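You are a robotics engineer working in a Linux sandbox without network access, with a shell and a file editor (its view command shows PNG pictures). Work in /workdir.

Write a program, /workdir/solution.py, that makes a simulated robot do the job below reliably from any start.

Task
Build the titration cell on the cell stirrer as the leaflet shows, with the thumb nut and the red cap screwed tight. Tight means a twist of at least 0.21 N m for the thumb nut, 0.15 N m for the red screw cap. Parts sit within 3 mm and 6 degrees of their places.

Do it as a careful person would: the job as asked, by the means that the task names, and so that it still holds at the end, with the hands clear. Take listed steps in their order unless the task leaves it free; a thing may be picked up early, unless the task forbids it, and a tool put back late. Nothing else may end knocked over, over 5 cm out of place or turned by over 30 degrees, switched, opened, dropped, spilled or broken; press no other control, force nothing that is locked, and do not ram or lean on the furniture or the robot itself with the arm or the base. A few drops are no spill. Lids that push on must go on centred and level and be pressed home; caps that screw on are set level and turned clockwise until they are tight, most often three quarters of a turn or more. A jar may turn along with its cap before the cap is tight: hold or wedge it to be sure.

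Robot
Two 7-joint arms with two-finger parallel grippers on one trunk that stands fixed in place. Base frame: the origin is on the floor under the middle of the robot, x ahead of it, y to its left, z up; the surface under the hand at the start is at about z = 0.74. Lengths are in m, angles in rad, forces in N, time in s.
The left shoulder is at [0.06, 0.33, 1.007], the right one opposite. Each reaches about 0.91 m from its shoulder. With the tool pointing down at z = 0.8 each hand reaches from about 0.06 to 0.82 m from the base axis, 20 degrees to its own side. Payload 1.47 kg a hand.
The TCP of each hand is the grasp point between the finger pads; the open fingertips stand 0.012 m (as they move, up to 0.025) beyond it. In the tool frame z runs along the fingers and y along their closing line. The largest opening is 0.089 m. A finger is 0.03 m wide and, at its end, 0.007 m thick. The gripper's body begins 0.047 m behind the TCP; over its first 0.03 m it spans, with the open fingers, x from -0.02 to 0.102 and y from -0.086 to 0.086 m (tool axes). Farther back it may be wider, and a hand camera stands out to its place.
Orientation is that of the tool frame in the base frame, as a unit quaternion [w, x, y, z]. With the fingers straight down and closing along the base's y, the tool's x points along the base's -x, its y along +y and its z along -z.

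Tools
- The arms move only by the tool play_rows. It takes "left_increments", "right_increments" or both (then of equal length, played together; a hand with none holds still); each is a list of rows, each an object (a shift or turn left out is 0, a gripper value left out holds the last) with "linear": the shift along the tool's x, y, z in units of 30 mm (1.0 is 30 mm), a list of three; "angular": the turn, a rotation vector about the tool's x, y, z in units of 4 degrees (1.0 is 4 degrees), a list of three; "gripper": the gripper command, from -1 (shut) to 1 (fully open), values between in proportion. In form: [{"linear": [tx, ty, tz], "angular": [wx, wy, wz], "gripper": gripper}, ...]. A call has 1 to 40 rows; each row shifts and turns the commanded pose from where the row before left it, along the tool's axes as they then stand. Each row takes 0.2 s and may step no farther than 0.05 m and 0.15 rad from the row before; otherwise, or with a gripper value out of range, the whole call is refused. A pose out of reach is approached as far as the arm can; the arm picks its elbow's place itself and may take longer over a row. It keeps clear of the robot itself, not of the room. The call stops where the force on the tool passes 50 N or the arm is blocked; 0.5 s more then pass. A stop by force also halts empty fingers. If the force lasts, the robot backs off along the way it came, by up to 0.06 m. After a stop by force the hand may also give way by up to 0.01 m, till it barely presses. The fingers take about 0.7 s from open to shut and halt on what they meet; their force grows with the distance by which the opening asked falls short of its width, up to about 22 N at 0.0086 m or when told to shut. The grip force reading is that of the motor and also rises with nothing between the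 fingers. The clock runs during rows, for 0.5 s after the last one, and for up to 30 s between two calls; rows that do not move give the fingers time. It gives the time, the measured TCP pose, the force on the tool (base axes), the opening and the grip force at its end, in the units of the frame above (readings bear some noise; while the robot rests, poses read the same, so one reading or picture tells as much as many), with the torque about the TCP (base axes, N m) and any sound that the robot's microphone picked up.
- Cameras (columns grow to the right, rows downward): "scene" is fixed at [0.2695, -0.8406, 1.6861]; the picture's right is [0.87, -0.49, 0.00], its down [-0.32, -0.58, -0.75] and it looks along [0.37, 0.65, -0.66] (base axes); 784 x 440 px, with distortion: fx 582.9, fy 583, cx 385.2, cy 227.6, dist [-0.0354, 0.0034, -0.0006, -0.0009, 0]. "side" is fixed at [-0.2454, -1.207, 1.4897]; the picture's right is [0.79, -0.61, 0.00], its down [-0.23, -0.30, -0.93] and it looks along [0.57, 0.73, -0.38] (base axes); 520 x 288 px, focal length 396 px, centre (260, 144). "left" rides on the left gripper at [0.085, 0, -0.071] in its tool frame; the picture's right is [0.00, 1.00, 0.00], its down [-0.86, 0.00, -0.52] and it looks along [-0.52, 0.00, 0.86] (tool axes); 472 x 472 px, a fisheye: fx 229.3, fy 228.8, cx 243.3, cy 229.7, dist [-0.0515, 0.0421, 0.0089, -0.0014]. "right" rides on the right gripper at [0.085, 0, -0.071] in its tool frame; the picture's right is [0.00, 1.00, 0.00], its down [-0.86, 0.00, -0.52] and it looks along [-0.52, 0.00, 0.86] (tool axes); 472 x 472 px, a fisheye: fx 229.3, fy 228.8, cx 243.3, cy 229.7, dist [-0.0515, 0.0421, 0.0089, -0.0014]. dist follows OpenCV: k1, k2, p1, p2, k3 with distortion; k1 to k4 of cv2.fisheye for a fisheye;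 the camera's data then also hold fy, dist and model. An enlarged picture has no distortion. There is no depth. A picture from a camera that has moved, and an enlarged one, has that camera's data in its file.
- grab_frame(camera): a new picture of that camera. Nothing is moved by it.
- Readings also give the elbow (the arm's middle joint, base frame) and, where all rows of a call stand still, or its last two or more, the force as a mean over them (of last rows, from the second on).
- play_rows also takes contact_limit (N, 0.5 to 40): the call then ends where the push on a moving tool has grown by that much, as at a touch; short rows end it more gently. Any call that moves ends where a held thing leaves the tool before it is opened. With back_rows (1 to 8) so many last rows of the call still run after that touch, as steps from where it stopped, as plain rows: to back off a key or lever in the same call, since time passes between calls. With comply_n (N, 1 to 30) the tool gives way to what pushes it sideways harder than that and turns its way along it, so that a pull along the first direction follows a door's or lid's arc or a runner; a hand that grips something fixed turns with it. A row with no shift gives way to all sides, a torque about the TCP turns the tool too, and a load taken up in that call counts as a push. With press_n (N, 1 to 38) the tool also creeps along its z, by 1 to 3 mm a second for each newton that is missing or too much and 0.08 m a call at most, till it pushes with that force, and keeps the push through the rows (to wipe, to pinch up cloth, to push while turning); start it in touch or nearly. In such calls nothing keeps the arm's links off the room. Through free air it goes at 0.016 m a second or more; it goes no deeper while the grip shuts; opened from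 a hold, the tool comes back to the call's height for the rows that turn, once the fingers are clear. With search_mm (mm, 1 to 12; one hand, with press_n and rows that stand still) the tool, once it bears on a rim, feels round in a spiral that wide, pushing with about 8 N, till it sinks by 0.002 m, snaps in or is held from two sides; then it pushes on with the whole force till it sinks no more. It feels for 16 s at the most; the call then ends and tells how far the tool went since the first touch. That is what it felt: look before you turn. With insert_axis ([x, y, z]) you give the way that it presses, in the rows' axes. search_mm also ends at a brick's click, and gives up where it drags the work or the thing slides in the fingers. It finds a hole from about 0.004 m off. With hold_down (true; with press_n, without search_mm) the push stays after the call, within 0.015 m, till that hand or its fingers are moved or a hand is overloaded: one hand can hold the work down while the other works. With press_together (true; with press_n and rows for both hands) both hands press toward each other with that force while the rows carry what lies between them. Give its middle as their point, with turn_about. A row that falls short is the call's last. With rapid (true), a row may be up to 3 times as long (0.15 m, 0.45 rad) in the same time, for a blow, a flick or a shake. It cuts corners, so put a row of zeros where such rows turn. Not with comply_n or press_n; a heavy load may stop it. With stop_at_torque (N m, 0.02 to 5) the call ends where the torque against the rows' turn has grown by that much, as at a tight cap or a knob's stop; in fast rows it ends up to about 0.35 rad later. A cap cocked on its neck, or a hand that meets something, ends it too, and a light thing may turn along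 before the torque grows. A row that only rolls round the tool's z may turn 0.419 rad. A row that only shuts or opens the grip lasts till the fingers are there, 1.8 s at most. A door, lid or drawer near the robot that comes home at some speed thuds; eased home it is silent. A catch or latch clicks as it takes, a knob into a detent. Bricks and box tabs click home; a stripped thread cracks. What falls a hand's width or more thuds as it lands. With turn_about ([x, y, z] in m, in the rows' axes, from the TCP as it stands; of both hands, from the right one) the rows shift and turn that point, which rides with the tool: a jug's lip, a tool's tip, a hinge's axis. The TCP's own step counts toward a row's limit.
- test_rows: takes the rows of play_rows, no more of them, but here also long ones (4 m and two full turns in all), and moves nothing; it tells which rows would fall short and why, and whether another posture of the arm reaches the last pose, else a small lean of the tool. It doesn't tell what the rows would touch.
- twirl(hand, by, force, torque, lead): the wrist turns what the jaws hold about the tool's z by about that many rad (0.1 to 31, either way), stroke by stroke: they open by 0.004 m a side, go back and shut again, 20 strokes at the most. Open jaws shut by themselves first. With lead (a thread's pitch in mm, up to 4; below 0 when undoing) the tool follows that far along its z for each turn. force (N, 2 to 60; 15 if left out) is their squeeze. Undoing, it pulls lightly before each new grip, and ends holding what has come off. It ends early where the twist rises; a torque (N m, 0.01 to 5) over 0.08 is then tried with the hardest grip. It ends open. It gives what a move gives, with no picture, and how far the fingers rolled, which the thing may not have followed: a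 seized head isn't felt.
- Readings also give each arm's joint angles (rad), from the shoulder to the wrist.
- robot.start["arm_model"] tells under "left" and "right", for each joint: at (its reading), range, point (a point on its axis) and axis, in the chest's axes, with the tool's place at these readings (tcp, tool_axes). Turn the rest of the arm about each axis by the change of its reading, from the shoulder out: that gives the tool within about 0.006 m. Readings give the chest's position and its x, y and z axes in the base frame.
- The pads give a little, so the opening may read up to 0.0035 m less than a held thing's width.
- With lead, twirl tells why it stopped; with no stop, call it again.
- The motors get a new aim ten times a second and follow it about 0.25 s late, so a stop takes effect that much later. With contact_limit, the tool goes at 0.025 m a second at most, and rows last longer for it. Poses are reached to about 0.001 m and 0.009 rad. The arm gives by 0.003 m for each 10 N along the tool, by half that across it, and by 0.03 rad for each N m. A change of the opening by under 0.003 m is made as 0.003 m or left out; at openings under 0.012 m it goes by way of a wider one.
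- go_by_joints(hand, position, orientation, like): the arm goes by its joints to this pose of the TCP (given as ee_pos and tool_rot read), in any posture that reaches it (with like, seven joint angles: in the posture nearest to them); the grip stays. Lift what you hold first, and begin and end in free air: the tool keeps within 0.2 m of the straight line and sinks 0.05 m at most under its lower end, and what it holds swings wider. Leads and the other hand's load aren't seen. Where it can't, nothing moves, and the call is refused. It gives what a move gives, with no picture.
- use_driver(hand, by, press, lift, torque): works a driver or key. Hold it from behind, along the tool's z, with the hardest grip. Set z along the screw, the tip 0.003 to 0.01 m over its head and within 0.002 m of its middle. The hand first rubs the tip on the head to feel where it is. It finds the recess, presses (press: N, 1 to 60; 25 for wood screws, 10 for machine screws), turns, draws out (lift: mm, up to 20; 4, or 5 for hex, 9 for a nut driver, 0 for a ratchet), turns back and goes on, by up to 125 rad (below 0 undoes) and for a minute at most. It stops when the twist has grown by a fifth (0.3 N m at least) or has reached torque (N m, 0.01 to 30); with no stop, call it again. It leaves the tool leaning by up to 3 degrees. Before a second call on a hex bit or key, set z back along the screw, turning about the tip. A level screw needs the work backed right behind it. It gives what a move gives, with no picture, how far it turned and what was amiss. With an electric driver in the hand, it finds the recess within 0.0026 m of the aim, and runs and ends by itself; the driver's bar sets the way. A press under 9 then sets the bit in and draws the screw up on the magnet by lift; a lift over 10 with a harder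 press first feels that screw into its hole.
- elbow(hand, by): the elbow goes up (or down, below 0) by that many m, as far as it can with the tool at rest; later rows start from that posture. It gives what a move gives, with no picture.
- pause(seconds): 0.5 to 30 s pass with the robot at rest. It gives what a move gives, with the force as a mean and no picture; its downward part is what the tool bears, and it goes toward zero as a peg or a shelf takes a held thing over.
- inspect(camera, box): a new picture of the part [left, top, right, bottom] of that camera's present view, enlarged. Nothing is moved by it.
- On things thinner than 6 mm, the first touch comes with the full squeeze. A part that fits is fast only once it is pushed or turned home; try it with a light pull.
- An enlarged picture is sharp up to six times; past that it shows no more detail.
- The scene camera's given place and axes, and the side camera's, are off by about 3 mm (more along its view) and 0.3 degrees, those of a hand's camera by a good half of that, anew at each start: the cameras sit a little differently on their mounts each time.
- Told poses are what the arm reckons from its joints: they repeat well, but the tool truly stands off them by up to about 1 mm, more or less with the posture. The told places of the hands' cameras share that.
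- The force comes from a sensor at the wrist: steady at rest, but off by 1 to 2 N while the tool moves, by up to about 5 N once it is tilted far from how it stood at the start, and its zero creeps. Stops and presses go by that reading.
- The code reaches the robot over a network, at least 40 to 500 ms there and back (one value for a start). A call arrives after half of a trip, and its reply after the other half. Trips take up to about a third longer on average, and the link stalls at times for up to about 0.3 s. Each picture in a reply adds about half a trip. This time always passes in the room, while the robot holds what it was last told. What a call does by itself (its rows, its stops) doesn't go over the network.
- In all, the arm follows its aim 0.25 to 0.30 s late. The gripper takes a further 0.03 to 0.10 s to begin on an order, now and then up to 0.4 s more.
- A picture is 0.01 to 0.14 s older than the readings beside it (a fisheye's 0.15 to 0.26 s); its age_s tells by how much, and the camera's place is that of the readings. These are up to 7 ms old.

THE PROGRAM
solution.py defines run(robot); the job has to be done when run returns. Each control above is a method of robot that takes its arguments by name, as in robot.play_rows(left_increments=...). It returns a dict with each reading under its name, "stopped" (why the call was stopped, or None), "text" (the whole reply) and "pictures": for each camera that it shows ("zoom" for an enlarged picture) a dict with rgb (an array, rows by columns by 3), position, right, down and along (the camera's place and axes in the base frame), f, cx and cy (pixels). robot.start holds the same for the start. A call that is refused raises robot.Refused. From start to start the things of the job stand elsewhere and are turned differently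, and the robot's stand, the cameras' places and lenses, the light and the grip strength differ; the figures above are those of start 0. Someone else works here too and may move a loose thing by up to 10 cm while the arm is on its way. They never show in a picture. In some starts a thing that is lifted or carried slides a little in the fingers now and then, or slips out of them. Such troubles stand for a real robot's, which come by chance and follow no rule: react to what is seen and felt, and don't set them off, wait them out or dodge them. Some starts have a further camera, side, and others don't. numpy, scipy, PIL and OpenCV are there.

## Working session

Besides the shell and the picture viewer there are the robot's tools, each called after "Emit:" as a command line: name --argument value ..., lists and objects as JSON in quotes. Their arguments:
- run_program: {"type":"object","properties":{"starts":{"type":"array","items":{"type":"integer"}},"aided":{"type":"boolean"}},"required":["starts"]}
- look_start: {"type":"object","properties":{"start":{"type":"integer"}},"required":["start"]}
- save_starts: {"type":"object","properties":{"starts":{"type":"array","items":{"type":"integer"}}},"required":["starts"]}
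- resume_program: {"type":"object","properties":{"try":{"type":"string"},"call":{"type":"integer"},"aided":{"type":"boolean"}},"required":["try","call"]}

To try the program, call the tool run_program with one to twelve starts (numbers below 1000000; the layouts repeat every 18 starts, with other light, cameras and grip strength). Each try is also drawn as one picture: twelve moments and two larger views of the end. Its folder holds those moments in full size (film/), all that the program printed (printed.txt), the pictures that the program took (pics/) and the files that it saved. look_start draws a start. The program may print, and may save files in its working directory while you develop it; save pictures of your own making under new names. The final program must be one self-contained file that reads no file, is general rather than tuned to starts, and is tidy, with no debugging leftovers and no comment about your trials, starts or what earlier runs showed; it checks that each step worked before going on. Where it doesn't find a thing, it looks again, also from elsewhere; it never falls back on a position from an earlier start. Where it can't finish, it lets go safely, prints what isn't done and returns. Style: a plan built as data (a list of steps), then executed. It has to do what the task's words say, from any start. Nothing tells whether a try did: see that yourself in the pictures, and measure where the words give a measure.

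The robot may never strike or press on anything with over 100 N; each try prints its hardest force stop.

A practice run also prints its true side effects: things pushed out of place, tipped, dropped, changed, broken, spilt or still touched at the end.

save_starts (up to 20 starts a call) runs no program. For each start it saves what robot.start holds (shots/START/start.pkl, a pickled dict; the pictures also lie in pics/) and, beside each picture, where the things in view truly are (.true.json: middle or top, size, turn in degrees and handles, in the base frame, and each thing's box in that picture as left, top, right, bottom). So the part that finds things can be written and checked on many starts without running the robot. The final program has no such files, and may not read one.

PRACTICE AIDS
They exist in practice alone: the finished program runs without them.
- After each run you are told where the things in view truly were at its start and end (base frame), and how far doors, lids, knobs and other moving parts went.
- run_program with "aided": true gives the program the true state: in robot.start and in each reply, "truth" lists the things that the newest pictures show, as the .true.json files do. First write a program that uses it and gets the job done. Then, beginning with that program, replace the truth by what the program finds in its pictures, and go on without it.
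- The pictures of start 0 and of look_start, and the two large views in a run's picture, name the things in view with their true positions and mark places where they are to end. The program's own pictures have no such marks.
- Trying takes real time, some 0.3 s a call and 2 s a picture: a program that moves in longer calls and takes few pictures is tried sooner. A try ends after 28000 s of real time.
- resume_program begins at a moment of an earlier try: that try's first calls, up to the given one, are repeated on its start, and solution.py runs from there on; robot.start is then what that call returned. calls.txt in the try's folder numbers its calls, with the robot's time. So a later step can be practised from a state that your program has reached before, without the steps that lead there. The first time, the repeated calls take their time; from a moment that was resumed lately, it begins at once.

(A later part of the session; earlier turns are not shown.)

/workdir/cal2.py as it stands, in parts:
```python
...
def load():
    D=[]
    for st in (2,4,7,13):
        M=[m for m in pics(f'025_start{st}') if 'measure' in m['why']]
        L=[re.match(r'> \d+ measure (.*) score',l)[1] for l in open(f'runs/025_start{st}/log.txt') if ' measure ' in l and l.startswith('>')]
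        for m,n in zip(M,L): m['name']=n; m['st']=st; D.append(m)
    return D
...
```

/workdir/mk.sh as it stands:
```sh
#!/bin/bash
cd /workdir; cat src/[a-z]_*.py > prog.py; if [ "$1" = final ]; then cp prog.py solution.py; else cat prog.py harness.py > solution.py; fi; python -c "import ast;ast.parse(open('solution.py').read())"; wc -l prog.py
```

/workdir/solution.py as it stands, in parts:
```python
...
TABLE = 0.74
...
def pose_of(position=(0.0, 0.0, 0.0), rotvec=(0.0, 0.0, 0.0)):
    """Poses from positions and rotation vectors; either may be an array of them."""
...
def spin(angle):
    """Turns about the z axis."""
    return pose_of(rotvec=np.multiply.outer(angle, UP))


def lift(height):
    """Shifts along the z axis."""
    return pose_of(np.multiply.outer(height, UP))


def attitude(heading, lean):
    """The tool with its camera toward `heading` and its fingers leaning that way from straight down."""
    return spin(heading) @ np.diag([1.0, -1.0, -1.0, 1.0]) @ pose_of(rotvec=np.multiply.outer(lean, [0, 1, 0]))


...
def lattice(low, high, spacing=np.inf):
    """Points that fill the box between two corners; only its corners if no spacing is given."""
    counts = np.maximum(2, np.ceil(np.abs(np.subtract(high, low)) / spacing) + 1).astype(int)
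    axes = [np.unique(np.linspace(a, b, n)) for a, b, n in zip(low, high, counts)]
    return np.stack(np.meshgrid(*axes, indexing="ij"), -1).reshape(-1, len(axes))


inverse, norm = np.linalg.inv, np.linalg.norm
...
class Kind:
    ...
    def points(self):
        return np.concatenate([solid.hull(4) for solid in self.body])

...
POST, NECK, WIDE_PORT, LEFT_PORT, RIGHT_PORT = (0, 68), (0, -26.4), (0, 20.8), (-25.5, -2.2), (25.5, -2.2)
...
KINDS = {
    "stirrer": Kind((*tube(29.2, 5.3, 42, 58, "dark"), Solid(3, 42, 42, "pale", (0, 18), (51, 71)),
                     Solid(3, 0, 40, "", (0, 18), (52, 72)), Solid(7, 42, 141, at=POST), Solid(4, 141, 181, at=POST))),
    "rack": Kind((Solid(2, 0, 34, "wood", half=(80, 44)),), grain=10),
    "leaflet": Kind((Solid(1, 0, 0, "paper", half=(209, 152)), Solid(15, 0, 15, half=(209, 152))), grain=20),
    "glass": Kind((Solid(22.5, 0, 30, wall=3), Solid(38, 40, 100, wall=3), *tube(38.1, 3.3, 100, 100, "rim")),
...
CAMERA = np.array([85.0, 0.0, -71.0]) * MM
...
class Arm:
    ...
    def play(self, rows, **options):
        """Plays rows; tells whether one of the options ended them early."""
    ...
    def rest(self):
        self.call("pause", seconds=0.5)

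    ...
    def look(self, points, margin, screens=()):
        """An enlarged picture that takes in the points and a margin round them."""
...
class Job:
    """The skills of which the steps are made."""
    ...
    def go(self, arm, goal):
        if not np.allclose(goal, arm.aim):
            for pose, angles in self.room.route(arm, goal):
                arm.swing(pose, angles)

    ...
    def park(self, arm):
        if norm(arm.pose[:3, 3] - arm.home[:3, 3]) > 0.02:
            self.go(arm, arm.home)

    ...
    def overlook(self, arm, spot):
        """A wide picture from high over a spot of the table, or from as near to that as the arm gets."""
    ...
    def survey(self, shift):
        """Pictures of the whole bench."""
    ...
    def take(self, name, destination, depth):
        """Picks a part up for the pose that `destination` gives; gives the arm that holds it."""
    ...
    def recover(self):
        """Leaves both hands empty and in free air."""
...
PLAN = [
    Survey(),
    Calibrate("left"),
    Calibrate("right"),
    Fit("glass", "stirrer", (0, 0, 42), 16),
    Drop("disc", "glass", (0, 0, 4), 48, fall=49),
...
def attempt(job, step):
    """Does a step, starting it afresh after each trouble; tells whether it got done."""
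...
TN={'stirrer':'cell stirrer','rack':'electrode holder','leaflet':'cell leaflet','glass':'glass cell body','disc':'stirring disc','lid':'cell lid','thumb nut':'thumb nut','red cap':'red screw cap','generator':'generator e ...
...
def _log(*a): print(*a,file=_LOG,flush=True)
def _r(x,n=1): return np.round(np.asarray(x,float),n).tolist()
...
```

```bash
cd /workdir
cat > x10.py <<'E'

def _exp(robot):
    job=Job(robot); room=job.room; rng=np.random.default_rng(int(robot.start['right_ee_pos'][0]*1e5)); used=[]
    for st in PLAN[:3]: attempt(job,st)
    for name in ['disc','thumb nut','red cap','generator','gas tube','black electrode','drying tube','septum','right sleeve','left sleeve','wide sleeve']:
      try:
        _S['step']='drop '+name; _log('== drop',name,_S['n'])
        arm=job.take(name,lambda:lift(0.1)@job.where[name],0.0)
        S=lattice((0.42,-0.12),(0.66,0.30),0.02)
        d=np.min([norm(S-p[:2,3],axis=1)-KINDS[n].extent for n,p in job.where.items() if n!='leaflet']+[norm(S-u,axis=1)-0.03 for u in used],0)
        spot=S[np.argmax(d.clip(max=0.09)+rng.random(len(S))*0.01)]; used.append(spot)
        h=rng.uniform(0.10,0.2); heading=np.arctan2(*(spot-arm.kinematics.points[0,:2])[::-1])
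        tool=attitude(heading,np.arcsin(arm.aim[2,0])); foot=(tool@arm.load.in_hand)[:3,3]
        v=spin(rng.uniform(0,6.3))[:3,0]*rng.uniform(0.005,0.025)
        job.go(arm,pose_of(np.r_[spot,TABLE+h]-foot-2.5*v)@tool)
        arm.load=None
        row={'linear':(v@arm.aim[:3,:3]/0.03).tolist()}
        arm.play([row,dict(row,gripper=0.2),row,row]); arm.aim=arm.pose; arm.rest(); arm.rest()
        job.overlook(arm,spot)
        ts=[t for t in _S['truth'] if t['name']==TN[name]]
        _log('> FELL',name,f'h {h:.2f} spot',_r(spot*1e3,0),[(t['centre'],t['yaw'],t['tilt']) for t in ts])
      except Trouble as e: _log('> skip',name,e); job.recover()
    for arm in job.arms: job.park(arm)
    _S['step']='after'
    job.survey((0,0))
    for arm in job.arms:
        for spot in used:
            if (spot[1]>0.05)==(arm.side=='left'):
                heading=np.arctan2(*(spot-arm.kinematics.points[0,:2])[::-1])
                try: job.go(arm,pose_of(np.r_[spot,1.03])@attitude(heading,0.26)@pose_of(-CAMERA)); arm.rest(); arm.look(np.array([[*spot,TABLE]]),0.1)
                except Trouble: pass
        job.park(arm)
_run=_exp
E
./mk.sh; cat x10.py >> solution.py
```

```text
1319 prog.py
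```

Emit:
run_program --starts '[2,4,7]' --aided true

```text
start 2: the program ran to its end; ended at 463 s after 335 calls; force stops 0; side effects: none; picture: runs/035_start2/film.png
truly, at the start (base frame, m): cell stirrer middle [0.597, 0.02, 0.831], turned -106.0 degrees; glass cell body middle [0.441, 0.115, 0.79], turned 175.0 degrees; stirring disc middle [0.523, -0.131, 0.745], turned -29.0 degrees; cell lid middle [0.661, 0.195, 0.76], turned -76.0 degrees; rubber septum middle [0.638, -0.289, 0.774], turned -77.0 degrees; wide joint sleeve middle [0.61, -0.172, 0.772], turned -77.0 degrees; narrow joint sleeve middle [0.619, -0.211, 0.772], turned -77.0 degrees; narrow joint sleeve middle [0.629, -0.25, 0.772], turned -77.0 degrees; generator electrode middle [0.678, -0.12, 0.785], turned 57.0 degrees; orange drying tube middle [0.67, -0.199, 0.793], turned -77.0 degrees; black indicator electrode middle [0.679, -0.238, 0.796], turned -77.0 degrees; gas inlet tube middle [0.688, -0.277, 0.794], turned -77.0 degrees; thumb nut middle [0.547, -0.188, 0.748], turned -61.0 degrees; red screw cap middle [0.382, -0.087, 0.751], turned -180.0 degrees; electrode holder middle [0.649, -0.225, 0.757], turned -77.0 degrees; turntable knob middle [0.5, -0.495, 0.748], turned 90.0 degrees
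truly, at the end (base frame, m): cell stirrer middle [0.597, 0.02, 0.831], turned -106.0 degrees; glass cell body middle [0.441, 0.115, 0.79], turned 175.0 degrees; stirring disc middle [0.443, 0.25, 0.745], turned 32.0 degrees; cell lid middle [0.661, 0.195, 0.76], turned -76.0 degrees; rubber septum middle [0.643, -0.133, 0.747], turned -35.0 degrees; wide joint sleeve middle [0.611, -0.172, 0.772], turned -76.0 degrees; narrow joint sleeve middle [0.42, -0.089, 0.75], turned -10.0 degrees; narrow joint sleeve middle [0.629, -0.249, 0.772], turned -37.0 degrees; generator electrode middle [0.426, -0.03, 0.785], turned 84.0 degrees; orange drying tube middle [0.582, -0.114, 0.771], turned -60.0 degrees; black indicator electrode middle [0.465, 0.049, 0.747], turned 86.0 degrees; gas inlet tube middle [0.554, 0.213, 0.747], turned -31.0 degrees; thumb nut middle [0.49, -0.12, 0.748], turned -40.0 degrees; red screw cap middle [0.542, 0.296, 0.751], turned -138.0 degrees

start 4: the program ran to its end; ended at 440 s after 333 calls; force stops 0; side effects: none; picture: runs/035_start4/film.png
truly, at the start (base frame, m): cell stirrer middle [0.386, -0.149, 0.831], turned 114.0 degrees; glass cell body middle [0.383, 0.099, 0.79], turned 38.0 degrees; stirring disc middle [0.608, 0.143, 0.745], turned 132.0 degrees; cell lid middle [0.469, 0.301, 0.76], turned -99.0 degrees; rubber septum middle [0.565, -0.304, 0.774], turned -99.0 degrees; wide joint sleeve middle [0.582, -0.185, 0.772], turned -99.0 degrees; narrow joint sleeve middle [0.576, -0.225, 0.772], turned -99.0 degrees; narrow joint sleeve middle [0.571, -0.265, 0.772], turned -99.0 degrees; generator electrode middle [0.678, -0.075, 0.785], turned 149.0 degrees; orange drying tube middle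 [0.628, -0.233, 0.793], turned -99.0 degrees; black indicator electrode middle [0.622, -0.272, 0.796], turned -99.0 degrees; gas inlet tube middle [0.616, -0.312, 0.794], turned -99.0 degrees; thumb nut middle [0.407, -0.036, 0.748], turned 164.0 degrees; red screw cap middle [0.605, 0.025, 0.751], turned -106.0 degrees; electrode holder middle [0.599, -0.249, 0.757], turned -99.0 degrees; turntable knob middle [0.5, -0.495, 0.748], turned 90.0 degrees
truly, at the end (base frame, m): cell stirrer middle [0.386, -0.149, 0.831], turned 114.0 degrees; glass cell body middle [0.383, 0.099, 0.79], turned 38.0 degrees; stirring disc middle [0.611, 0.157, 0.745], turned -144.0 degrees; cell lid middle [0.469, 0.301, 0.76], turned -99.0 degrees; rubber septum middle [0.579, 0.128, 0.747], turned 38.0 degrees; wide joint sleeve middle [0.586, -0.191, 0.772], turned -96.0 degrees; narrow joint sleeve middle [0.516, -0.039, 0.75], turned -92.0 degrees; narrow joint sleeve middle [0.575, -0.27, 0.772], turned -143.0 degrees; generator electrode middle [0.679, -0.075, 0.785], turned 149.0 degrees; orange drying tube middle [0.558, -0.104, 0.771], turned -61.0 degrees; black indicator electrode middle [0.46, 0.063, 0.747], turned 177.0 degrees; gas inlet tube middle [0.621, -0.317, 0.794], turned -98.0 degrees; thumb nut middle [0.461, -0.077, 0.748], turned 131.0 degrees; red screw cap middle [0.538, 0.093, 0.753], turned -8.0 degrees

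start 7: the program ran to its end; ended at 461 s after 332 calls; force stops 0; side effects: none; picture: runs/035_start7/film.png
truly, at the start (base frame, m): cell stirrer middle [0.609, -0.068, 0.831], turned -92.0 degrees; glass cell body middle [0.418, 0.094, 0.79], turned -56.0 degrees; stirring disc middle [0.639, 0.152, 0.745], turned -39.0 degrees; cell lid middle [0.75, 0.244, 0.76], turned -75.0 degrees; rubber septum middle [0.668, -0.28, 0.774], turned -114.0 degrees; wide joint sleeve middle [0.716, -0.17, 0.772], turned -114.0 degrees; narrow joint sleeve middle [0.7, -0.206, 0.772], turned -114.0 degrees; narrow joint sleeve middle [0.684, -0.243, 0.772], turned -114.0 degrees; generator electrode middle [0.588, -0.235, 0.785], turned -61.0 degrees; orange drying tube middle [0.748, -0.228, 0.793], turned -114.0 degrees; black indicator electrode middle [0.731, -0.264, 0.796], turned -114.0 degrees; gas inlet tube middle [0.715, -0.301, 0.794], turned -114.0 degrees; thumb nut middle [0.693, 0.059, 0.748], turned 168.0 degrees; red screw cap middle [0.476, -0.07, 0.751], turned 26.0 degrees; brass spacer middle [0.54, -0.605, 0.748], turned 90.0 degrees; brass spacer middle [0.54, -0.655, 0.748], turned 90.0 degrees
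truly, at the end (base frame, m): cell stirrer middle [0.609, -0.068, 0.831], turned -92.0 degrees; glass cell body middle [0.418, 0.094, 0.79], turned -56.0 degrees; stirring disc middle [0.387, 0.295, 0.745], turned 111.0 degrees; cell lid middle [0.75, 0.244, 0.76], turned -75.0 degrees; rubber septum middle [0.669, -0.279, 0.774], turned -124.0 degrees; wide joint sleeve middle [0.718, -0.169, 0.772], turned -114.0 degrees; narrow joint sleeve middle [0.497, 0.067, 0.75], turned -101.0 degrees; narrow joint sleeve middle [0.685, -0.242, 0.772], turned -94.0 degrees; generator electrode middle [0.545, 0.122, 0.751], turned -72.0 degrees; orange drying tube middle [0.428, 0.173, 0.771], turned -75.0 degrees; black indicator electrode middle [0.426, -0.064, 0.747], turned 28.0 degrees; gas inlet tube middle [0.432, -0.134, 0.747], turned -139.0 degrees; thumb nut middle [0.603, 0.323, 0.753], turned -74.0 degrees; red screw cap middle [0.478, -0.069, 0.751], turned 27.0 degrees
```

```bash
cd /workdir; grep -hE "FELL|skip" runs/035*/log.txt | cut -c1-170
```

```text
> FELL disc h 0.13 spot [438.0, 260.0] [([0.443, 0.25, 0.745], 32.0, 0)]
> FELL thumb nut h 0.18 spot [475.0, -120.0] [([0.49, -0.12, 0.748], -40.0, 0)]
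> FELL red cap h 0.14 spot [549.0, 300.0] [([0.542, 0.296, 0.751], -138.0, 0)]
> FELL generator h 0.11 spot [420.0, -40.0] [([0.426, -0.03, 0.785], 84.0, 0)]
> FELL gas tube h 0.18 spot [512.0, 180.0] [([0.554, 0.213, 0.747], -31.0, 87)]
> FELL black electrode h 0.16 spot [420.0, 40.0] [([0.465, 0.049, 0.747], 86.0, 87)]
> FELL drying tube h 0.15 spot [568.0, -120.0] [([0.582, -0.114, 0.771], -60.0, 0)]
> FELL septum h 0.10 spot [660.0, -100.0] [([0.643, -0.133, 0.747], -35.0, 180)]
> skip right sleeve the right arm does not reach its goal
> FELL left sleeve h 0.11 spot [420.0, -100.0] [([0.42, -0.089, 0.75], -10.0, 0), ([0.629, -0.249, 0.772], -37.0, 0)]
> skip wide sleeve the right arm does not reach its goal
> FELL disc h 0.14 spot [605.0, 220.0] [([0.611, 0.157, 0.745], -144.0, 180)]
> FELL thumb nut h 0.14 spot [512.0, 100.0] [([0.461, -0.077, 0.748], 131.0, 180)]
> FELL red cap h 0.10 spot [586.0, 0.0] [([0.538, 0.093, 0.753], -8.0, 90)]
> skip generator the right arm does not reach its goal
> skip gas tube the right arm does not reach its goal
> FELL black electrode h 0.16 spot [457.0, 20.0] [([0.46, 0.063, 0.747], 177.0, 87)]
> FELL drying tube h 0.16 spot [568.0, -100.0] [([0.558, -0.104, 0.771], -61.0, 0)]
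> FELL septum h 0.19 spot [457.0, 160.0] [([0.579, 0.128, 0.747], 38.0, 58)]
> skip right sleeve the right arm does not reach its goal
> FELL left sleeve h 0.14 spot [512.0, -40.0] [([0.516, -0.039, 0.75], -92.0, 0), ([0.575, -0.27, 0.772], -143.0, 0)]
> skip wide sleeve the right arm does not reach its goal
> FELL disc h 0.14 spot [420.0, 260.0] [([0.387, 0.295, 0.745], 111.0, 180)]
> FELL thumb nut h 0.14 spot [549.0, 240.0] [([0.603, 0.323, 0.753], -74.0, 90)]
> skip red cap the right arm does not reach its goal
> FELL generator h 0.13 spot [512.0, 140.0] [([0.545, 0.122, 0.751], -72.0, 87)]
> FELL gas tube h 0.11 spot [420.0, -120.0] [([0.432, -0.134, 0.747], -139.0, 87)]
> FELL black electrode h 0.15 spot [420.0, -20.0] [([0.426, -0.064, 0.747], 28.0, 87)]
> FELL drying tube h 0.12 spot [438.0, 180.0] [([0.428, 0.173, 0.771], -75.0, 0)]
> skip septum the right arm does not reach its goal
> skip right sleeve the right arm does not reach its goal
> FELL left sleeve h 0.11 spot [512.0, 60.0] [([0.497, 0.067, 0.75], -101.0, 0), ([0.684, -0.242, 0.772], -94.0, 0)]
> skip wide sleeve the right arm does not reach its goal
```

```bash
cd /workdir && ./mk.sh && wc -l src/*.py && cat src/a_base.py src/b_parts.py
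```

```text
1319 prog.py
   66 src/a_base.py
  150 src/b_parts.py
  116 src/c_vision.py
  236 src/d_hand.py
  212 src/e_room.py
  286 src/f_job.py
  253 src/g_steps.py
 1319 total
"""Builds the titration cell on its stirrer, as the leaflet shows.

Shapes are given in mm in a thing's own frame; all else is in m and rad. A pose is a 4 x 4 matrix in the base frame.
"""
import itertools
from dataclasses import dataclass
from functools import cache, cached_property

import cv2
import numpy as np
from scipy.spatial.transform import Rotation

MM = 1e-3
UP = np.array([0.0, 0.0, 1.0])
TABLE = 0.74
BENCH = np.array([[0.28, -0.46], [0.92, 0.47]])     # the part of the table where the kit may stand
LEFT_WALL, FRONT_WALL = 0.49, 0.99


class Trouble(Exception):
    """Something did not go as it should have."""


# ---------------------------------------------------------------- poses

def pose_of(position=(0.0, 0.0, 0.0), rotvec=(0.0, 0.0, 0.0)):
    """Poses from positions and rotation vectors; either may be an array of them."""
    position, rotvec = np.broadcast_arrays(np.asarray(position, float), np.asarray(rotvec, float))
    pose = np.tile(np.eye(4), position.shape[:-1] + (1, 1))
    pose[..., :3, :3] = Rotation.from_rotvec(rotvec.reshape(-1, 3).copy()).as_matrix().reshape(rotvec.shape + (3,))
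    pose[..., :3, 3] = position
    return pose


def spin(angle):
    """Turns about the z axis."""
    return pose_of(rotvec=np.multiply.outer(angle, UP))


def lift(height):
    """Shifts along the z axis."""
    return pose_of(np.multiply.outer(height, UP))


def attitude(heading, lean):
    """The tool with its camera toward `heading` and its fingers leaning that way from straight down."""
    return spin(heading) @ np.diag([1.0, -1.0, -1.0, 1.0]) @ pose_of(rotvec=np.multiply.outer(lean, [0, 1, 0]))


def carry(pose, points):
    """Points given in the frame of one or more poses, in the outer frame."""
    return points @ np.swapaxes(pose[..., :3, :3], -1, -2).copy() + pose[..., None, :3, 3]


def rotvec_of(pose):
    return Rotation.from_matrix(pose[..., :3, :3]).as_rotvec()


def lattice(low, high, spacing=np.inf):
    """Points that fill the box between two corners; only its corners if no spacing is given."""
    counts = np.maximum(2, np.ceil(np.abs(np.subtract(high, low)) / spacing) + 1).astype(int)
    axes = [np.unique(np.linspace(a, b, n)) for a, b, n in zip(low, high, counts)]
    return np.stack(np.meshgrid(*axes, indexing="ij"), -1).reshape(-1, len(axes))


inverse, norm = np.linalg.inv, np.linalg.norm


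# ---------------------------------------------------------------- the kit

FAR = 0.025     # a gap of this size is as good as any


@dataclass(frozen=True)
class Solid:
    """An upright prism whose outline is a circle or, with `half`, a rounded rectangle."""
    radius: float
    bottom: float
    top: float
    shade: str = ""             # how it stands out in a picture, if it is looked for
    at: tuple = (0, 0)
    half: tuple = (0, 0)
    wall: float = np.inf        # its thickness, if it is a tube
    hole: bool = False

    def outline(self, count):
        """Points round the outline, and the normals there that lead out of the material."""
        angle = (np.arange(count) + 0.5) * 2 * np.pi / count
        ray = np.stack([np.cos(angle), np.sin(angle)], 1)
        if any(self.half):
            ray *= np.add(self.half, self.radius) / np.abs(ray).max(1, keepdims=True)
        core = np.clip(ray, np.negative(self.half), self.half)
        normal = (ray - core) / norm(ray - core, axis=1, keepdims=True)
        return (self.at + core + self.radius * normal) * MM, -normal if self.hole else normal

    def probes(self, eyes, scale, count):
        """For each eye, points just inside and just outside of the edge that it shows against its background."""
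        point, normal = self.outline(count)
        sight = eyes[:, None, :2] - point
        facing = np.clip(4 * (sight * normal).sum(2) / np.hypot(sight[..., 0], sight[..., 1]), -1, 1)
        height = MM * (self.top + self.bottom - facing * (self.top - self.bottom))[..., None] / 2 * UP
        return [np.c_[point + step * normal, np.zeros(count)] + height
                for step in (-min(scale, self.wall * MM / 2), scale)]

    def hull(self, levels=2):
        """Points on its side."""
        return np.concatenate([np.c_[self.outline(16)[0], np.full(16, z * MM)]
                               for z in np.linspace(self.bottom, self.top, levels)])

    def gap(self, points, upward):
        """Distance of points from it, with the room under it filled in; gaps over it count `upward` times."""
        x, y, z = points.T / MM
        beside = np.hypot(np.maximum(np.abs(x - self.at[0]) - self.half[0], 0),
                          np.maximum(np.abs(y - self.at[1]) - self.half[1], 0)) - self.radius
        beside = np.maximum(beside, -beside - self.wall)
        over = upward * (z - self.top)
        return MM * np.where((beside > 0) & (over > 0), np.hypot(beside, over), np.maximum(beside, over))


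@dataclass(frozen=True)
class Grip:
    """The round band by which a part is held: its width, and the heights between which the fingers may lie."""
    width: float
    floor: float
    top: float
    at: tuple = (0, 0)


@dataclass(frozen=True)
class Kind:
    solids: tuple
    grip: Grip = None
    grain: float = 3.0          # the spacing at which a search cannot miss it

    @cached_property
    def body(self):
        return [solid for solid in self.solids if not solid.hole]

    @cached_property
    def edges(self):
        return [solid for solid in self.solids if solid.shade]

    @cached_property
    def points(self):
        return np.concatenate([solid.hull(4) for solid in self.body])

    @cached_property
    def corners(self):
        return lattice(self.points.min(0), self.points.max(0))

    @cached_property
    def rim(self):
        """Points on the upper edges by which it is known."""
        return np.concatenate([solid.hull()[16::2] for solid in self.edges])

    @cached_property
    def height(self):
        return self.points[:, 2].max()

    @cached_property
    def extent(self):
        return norm(self.points[:, :2], axis=1).max()

    @cached_property
    def round(self):
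        return not any(any(solid.at + solid.half) for solid in self.solids)

    def gap(self, pose, points, upward=1.0):
        """Distance of points from such a thing, where that is small enough to matter."""
        corners = carry(pose, self.corners)
        (low_x, low_y, _), (high_x, high_y, high_z) = corners.min(0) - FAR, corners.max(0) + FAR
        x, y, z = points.T
        near = np.flatnonzero((x > low_x) & (x < high_x) & (y > low_y) & (y < high_y) & (z < high_z))
        local = carry(inverse(pose).astype(np.float32), points[near])
        gaps = np.full(len(points), FAR, np.float32)
        gaps[near] = np.min([solid.gap(local, upward) for solid in self.body], 0)
        return gaps


def tube(radius, wall, bottom, top, shade):
    return Solid(radius, bottom, top, shade, wall=wall), Solid(radius - wall, bottom, top, shade, wall=wall, hole=True)


POST, NECK, WIDE_PORT, LEFT_PORT, RIGHT_PORT = (0, 68), (0, -26.4), (0, 20.8), (-25.5, -2.2), (25.5, -2.2)
NARROW_SLEEVE = Kind((Solid(6.6, 0, 12), Solid(9.5, 12, 21, "grey")), Grip(19, 13.2, 21))
KINDS = {
    "stirrer": Kind((*tube(29.2, 5.3, 42, 58, "dark"), Solid(3, 42, 42, "pale", (0, 18), (51, 71)),
                     Solid(3, 0, 40, "", (0, 18), (52, 72)), Solid(7, 42, 141, at=POST), Solid(4, 141, 181, at=POST))),
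    "rack": Kind((Solid(2, 0, 34, "wood", half=(80, 44)),), grain=10),
    "leaflet": Kind((Solid(1, 0, 0, "paper", half=(209, 152)), Solid(15, 0, 15, half=(209, 152))), grain=20),
    "glass": Kind((Solid(22.5, 0, 30, wall=3), Solid(38, 40, 100, wall=3), *tube(38.1, 3.3, 100, 100, "rim")),
                  Grip(76, 72, 100)),
    "disc": Kind((Solid(8, 0, 11), Solid(9.6, 1.7, 10.3, "yellow")), Grip(20, 3, 11), grain=4),
    "lid": Kind((Solid(43.2, 1.5, 18.7, "blue"), Solid(11.2, 15, 34.1, "blue", POST), Solid(9, 19, 41, at=NECK),
                 Solid(2, 10, 19, at=(0, 52), half=(12, 10)), Solid(11.2, 17.5, 20.5, "blue", WIDE_PORT, hole=True),
                 *(Solid(7.1, 17.5, 20.5, "blue", port, hole=True) for port in (LEFT_PORT, RIGHT_PORT))),
                Grip(18, 22, 41, NECK), grain=6),
    "thumb nut": Kind((Solid(9, 0, 4), Solid(13.9, 4, 15.5, "dark")), Grip(28, 2.5, 16), grain=4),
    "septum": Kind((Solid(4.5, 0, 7), Solid(8.6, 7.5, 14.8, "grey")), Grip(17, 8.2, 15)),
    "red cap": Kind((Solid(13.4, 0.5, 19, "red"), Solid(12, 19, 22)), Grip(27, 5, 20), grain=4),
    "left sleeve": NARROW_SLEEVE,
    "right sleeve": NARROW_SLEEVE,
    "wide sleeve": Kind((Solid(10.6, 0, 12), Solid(13.5, 12, 21, "grey")), Grip(27, 13.2, 21)),
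    "black electrode": Kind((Solid(4.5, 0, 64), Solid(7.6, 65, 94, "dark"), Solid(5, 96, 103, "yellow")),
                            Grip(15, 74, 95)),
    "gas tube": Kind((Solid(4.5, 0, 64), Solid(7.4, 64.7, 89.3, "purple"), Solid(3.3, 90, 100)),
                     Grip(15, 72, 90)),
    "generator": Kind((Solid(8.5, 0, 64), Solid(11.8, 64.6, 90, "green")), Grip(24, 72, 90), grain=4),
    "drying tube": Kind((Solid(5.3, 0, 12), Solid(11, 12, 52), Solid(8.5, 52, 62, "pale")), Grip(22, 30, 52)),
}
LOOSE = ("stirrer", "rack", "leaflet", "glass", "disc", "lid", "thumb nut", "red cap", "generator")
RACKED = {"wide sleeve": (-60, -26, 22), "left sleeve": (-20, -26, 22), "right sleeve": (20, -26, 22),
          "septum": (60, -26, 27), "drying tube": (-20, 26, 22), "black electrode": (20, 26, 4),
          "gas tube": (60, 26, 4)}
RACK_TOP, HALF_TURNS = 34 * MM, spin(np.array([0, np.pi]))
LEAFLET_STANCE = pose_of((0, 0, 0.1325), (np.radians(60), 0, 0))
```

```bash
cd /workdir && cat src/c_vision.py
```

```text
# ---------------------------------------------------------------- seeing

HUES = {"blue": (-0.35, 0.51), "red": (1.0, -0.04), "yellow": (0.15, -0.8), "green": (-0.5, -0.26),
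        "purple": (0.3, 0.42), "wood": (0.11, -0.26)}       # log red over green, log blue over green


class View:
    """An enlarged picture from a hand's camera. `screens` are point sets whose hulls hide what lies behind them."""

    def __init__(self, picture, camera, screens, white=None):
        self.eye, self.focal = camera[:3, 3], picture["f"]
        lens = np.array([[self.focal, 0, picture["cx"]], [0, self.focal, picture["cy"]], [0, 0, 1]])
        self.lens = lens @ inverse(camera)[:3]
        self.open = np.ones(picture["rgb"].shape[:2], np.float32)
        for points in screens:
            pixels = carry(self.lens, points)
            pixels = pixels[pixels[:, 2] > 0.005]
            if len(pixels):
                hull = cv2.convexHull((pixels[:, :2] / pixels[:, 2:]).astype(np.int32))
                cv2.fillConvexPoly(self.open, hull, 0)
        log = np.log(cv2.GaussianBlur(picture["rgb"].astype(np.float32), (0, 0), 0.8) + 6)
        self.white = np.median(log[:len(log) * 2 // 3], (0, 1)) if white is None else white
        red, green, blue = np.moveaxis(log - self.white, 2, 0)
        self.tint, self.light = (red - green) + 1j * (blue - green), (red + green + blue) / 3
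        self.shades = {}

    def shade(self, name, blur):
        """A picture in which what is `name` stands about 1 over its surroundings."""
        if (name, blur) not in self.shades:
            if name in HUES:
                match = self.tint / complex(*HUES[name])
                image = np.clip(match.real - np.abs(match.imag), 0, 1.3)
            elif name == "rim":
                image = 3 * self.light + 8 * self.tint.real - 28 * self.tint.imag
            elif name == "paper":
                ink = np.clip((cv2.blur(self.light, (7, 7)) - self.light - 0.05) / 0.02, 0, 3)
                cream = -cv2.blur(self.tint.imag, (7, 7)) / 0.1
                image = (ink + np.clip(cream, -0.5, 1)) * (cream < 2)
            else:
                by_light, by_tint = {"dark": (-1.5, -2.0), "pale": (4.0, -3.0), "grey": (0.0, -4.0)}[name]
                image = by_light * self.light + by_tint * np.abs(self.tint).clip(0.08 * (name == "grey"))
            self.shades[name, blur] = cv2.GaussianBlur(image.astype(np.float32), (0, 0), blur)
        return self.shades[name, blur]

    def sample(self, image, poses, points):
        """An image's values at points (one set for each pose), and whether these are in plain view."""
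        u, v, depth = np.moveaxis(carry((self.lens @ poses).astype(np.float32), points.astype(np.float32)), 2, 0)
        u, v = u / np.maximum(depth, 1e-3), v / np.maximum(depth, 1e-3)
        return cv2.remap(image, u, v, cv2.INTER_LINEAR), cv2.remap(self.open, u, v, cv2.INTER_NEAREST)


def likeness(views, edges, poses, scale, count=32):
    """How well the pictures show these edges for each pose, from -1 to 1, judged `scale` to either side of them."""
    total, seen = np.zeros(len(poses)), np.zeros(len(poses))
    for view in views:
        pixels = carry(view.lens, poses[:, :3, 3])
        inside = np.abs(pixels[:, :2] / pixels[:, 2:] - len(view.open) / 2).max(1) < 1.5 * len(view.open)
        chosen = np.flatnonzero(inside & (pixels[:, 2] > 0))
        for some in np.array_split(chosen, len(chosen) // 20000 + 1) if len(chosen) else ():
            blur = max(0.5, round(0.8 * scale * view.focal / np.median(pixels[chosen, 2])) / 2)
            eye = np.einsum("nji,nj->ni", poses[some, :3, :3], view.eye - poses[some, :3, 3])
            for edge in edges:
                image = view.shade(edge.shade, blur)
                (inner, inner_seen), (outer, outer_seen) = (view.sample(image, poses[some], points)
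                                                            for points in edge.probes(eye, scale, count))
                total[some] += (np.tanh(1.5 * (inner - outer)) * inner_seen * outer_seen).sum(1)
                seen[some] += (inner_seen * outer_seen).sum(1)
    return 1.4 * total / (seen + 0.4 * count * len(edges))


def nudged(pose, steps):
    """The pose shifted by steps[:, :3] and turned about its own origin by steps[:, 3:], along the base's axes."""
    poses = pose_of(rotvec=steps[:, 3:]) @ pose
    poses[:, :3, 3] = pose[:3, 3] + steps[:, :3]
    return poses


def ways_on_table(kind):
    return np.eye(6)[:2] if kind.round else np.eye(6)[[0, 1, 5]] / [[1], [1], [kind.extent]]


def refine(views, edges, pose, ways, scales):
    """Climbs from a pose to the one that the pictures show best; gives it with its likeness."""
    steps = np.array(list(itertools.product((0, -1, 1), repeat=len(ways)))) @ ways
    for scale in scales:
        for stride in (scale / 2, scale / 5, scale / 12):
            for _ in range(6):
                poses = nudged(pose, steps * stride)
                scores = likeness(views, edges, poses, scale)
                pose = poses[scores.argmax()]
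                if scores.argmax() == 0:
                    break
    return pose, scores.max()


def search(views, kind, stance, area):
    """The best pose for a thing that stands like `stance` somewhere in an area, with its likeness."""
    grain, edges = kind.grain * MM, kind.edges
    yaws = np.zeros(1) if kind.round else np.arange(-np.pi, np.pi, min(grain / kind.extent * 1.5, 0.2))
    centred = [solid for solid in edges if not any(solid.at + solid.half)]
    places = lattice(*area, grain)
    poses = np.repeat((spin(np.zeros(1) if centred else yaws[yaws < 0]) @ stance)[:, None], len(places), 1)
    poses[..., :2, 3] = places
    scores = np.array([likeness(views, centred or edges, turned, grain, 16 if centred else 32) for turned in poses])
    scores, found = scores.max(0), []
    for _ in range(6):
        if np.isfinite(scores.max()):
            place = places[scores.argmax()]
            scores[norm(places - place, axis=1) < 3 * grain] = -np.inf
            turned = spin(yaws) @ stance
            turned[:, :2, 3] = place
            best = turned[likeness(views, edges, turned, grain).argmax()]
            found.append(refine(views, edges, best, ways_on_table(kind), (grain, grain / 2)))
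    return max(found, key=lambda pair: pair[1])
```

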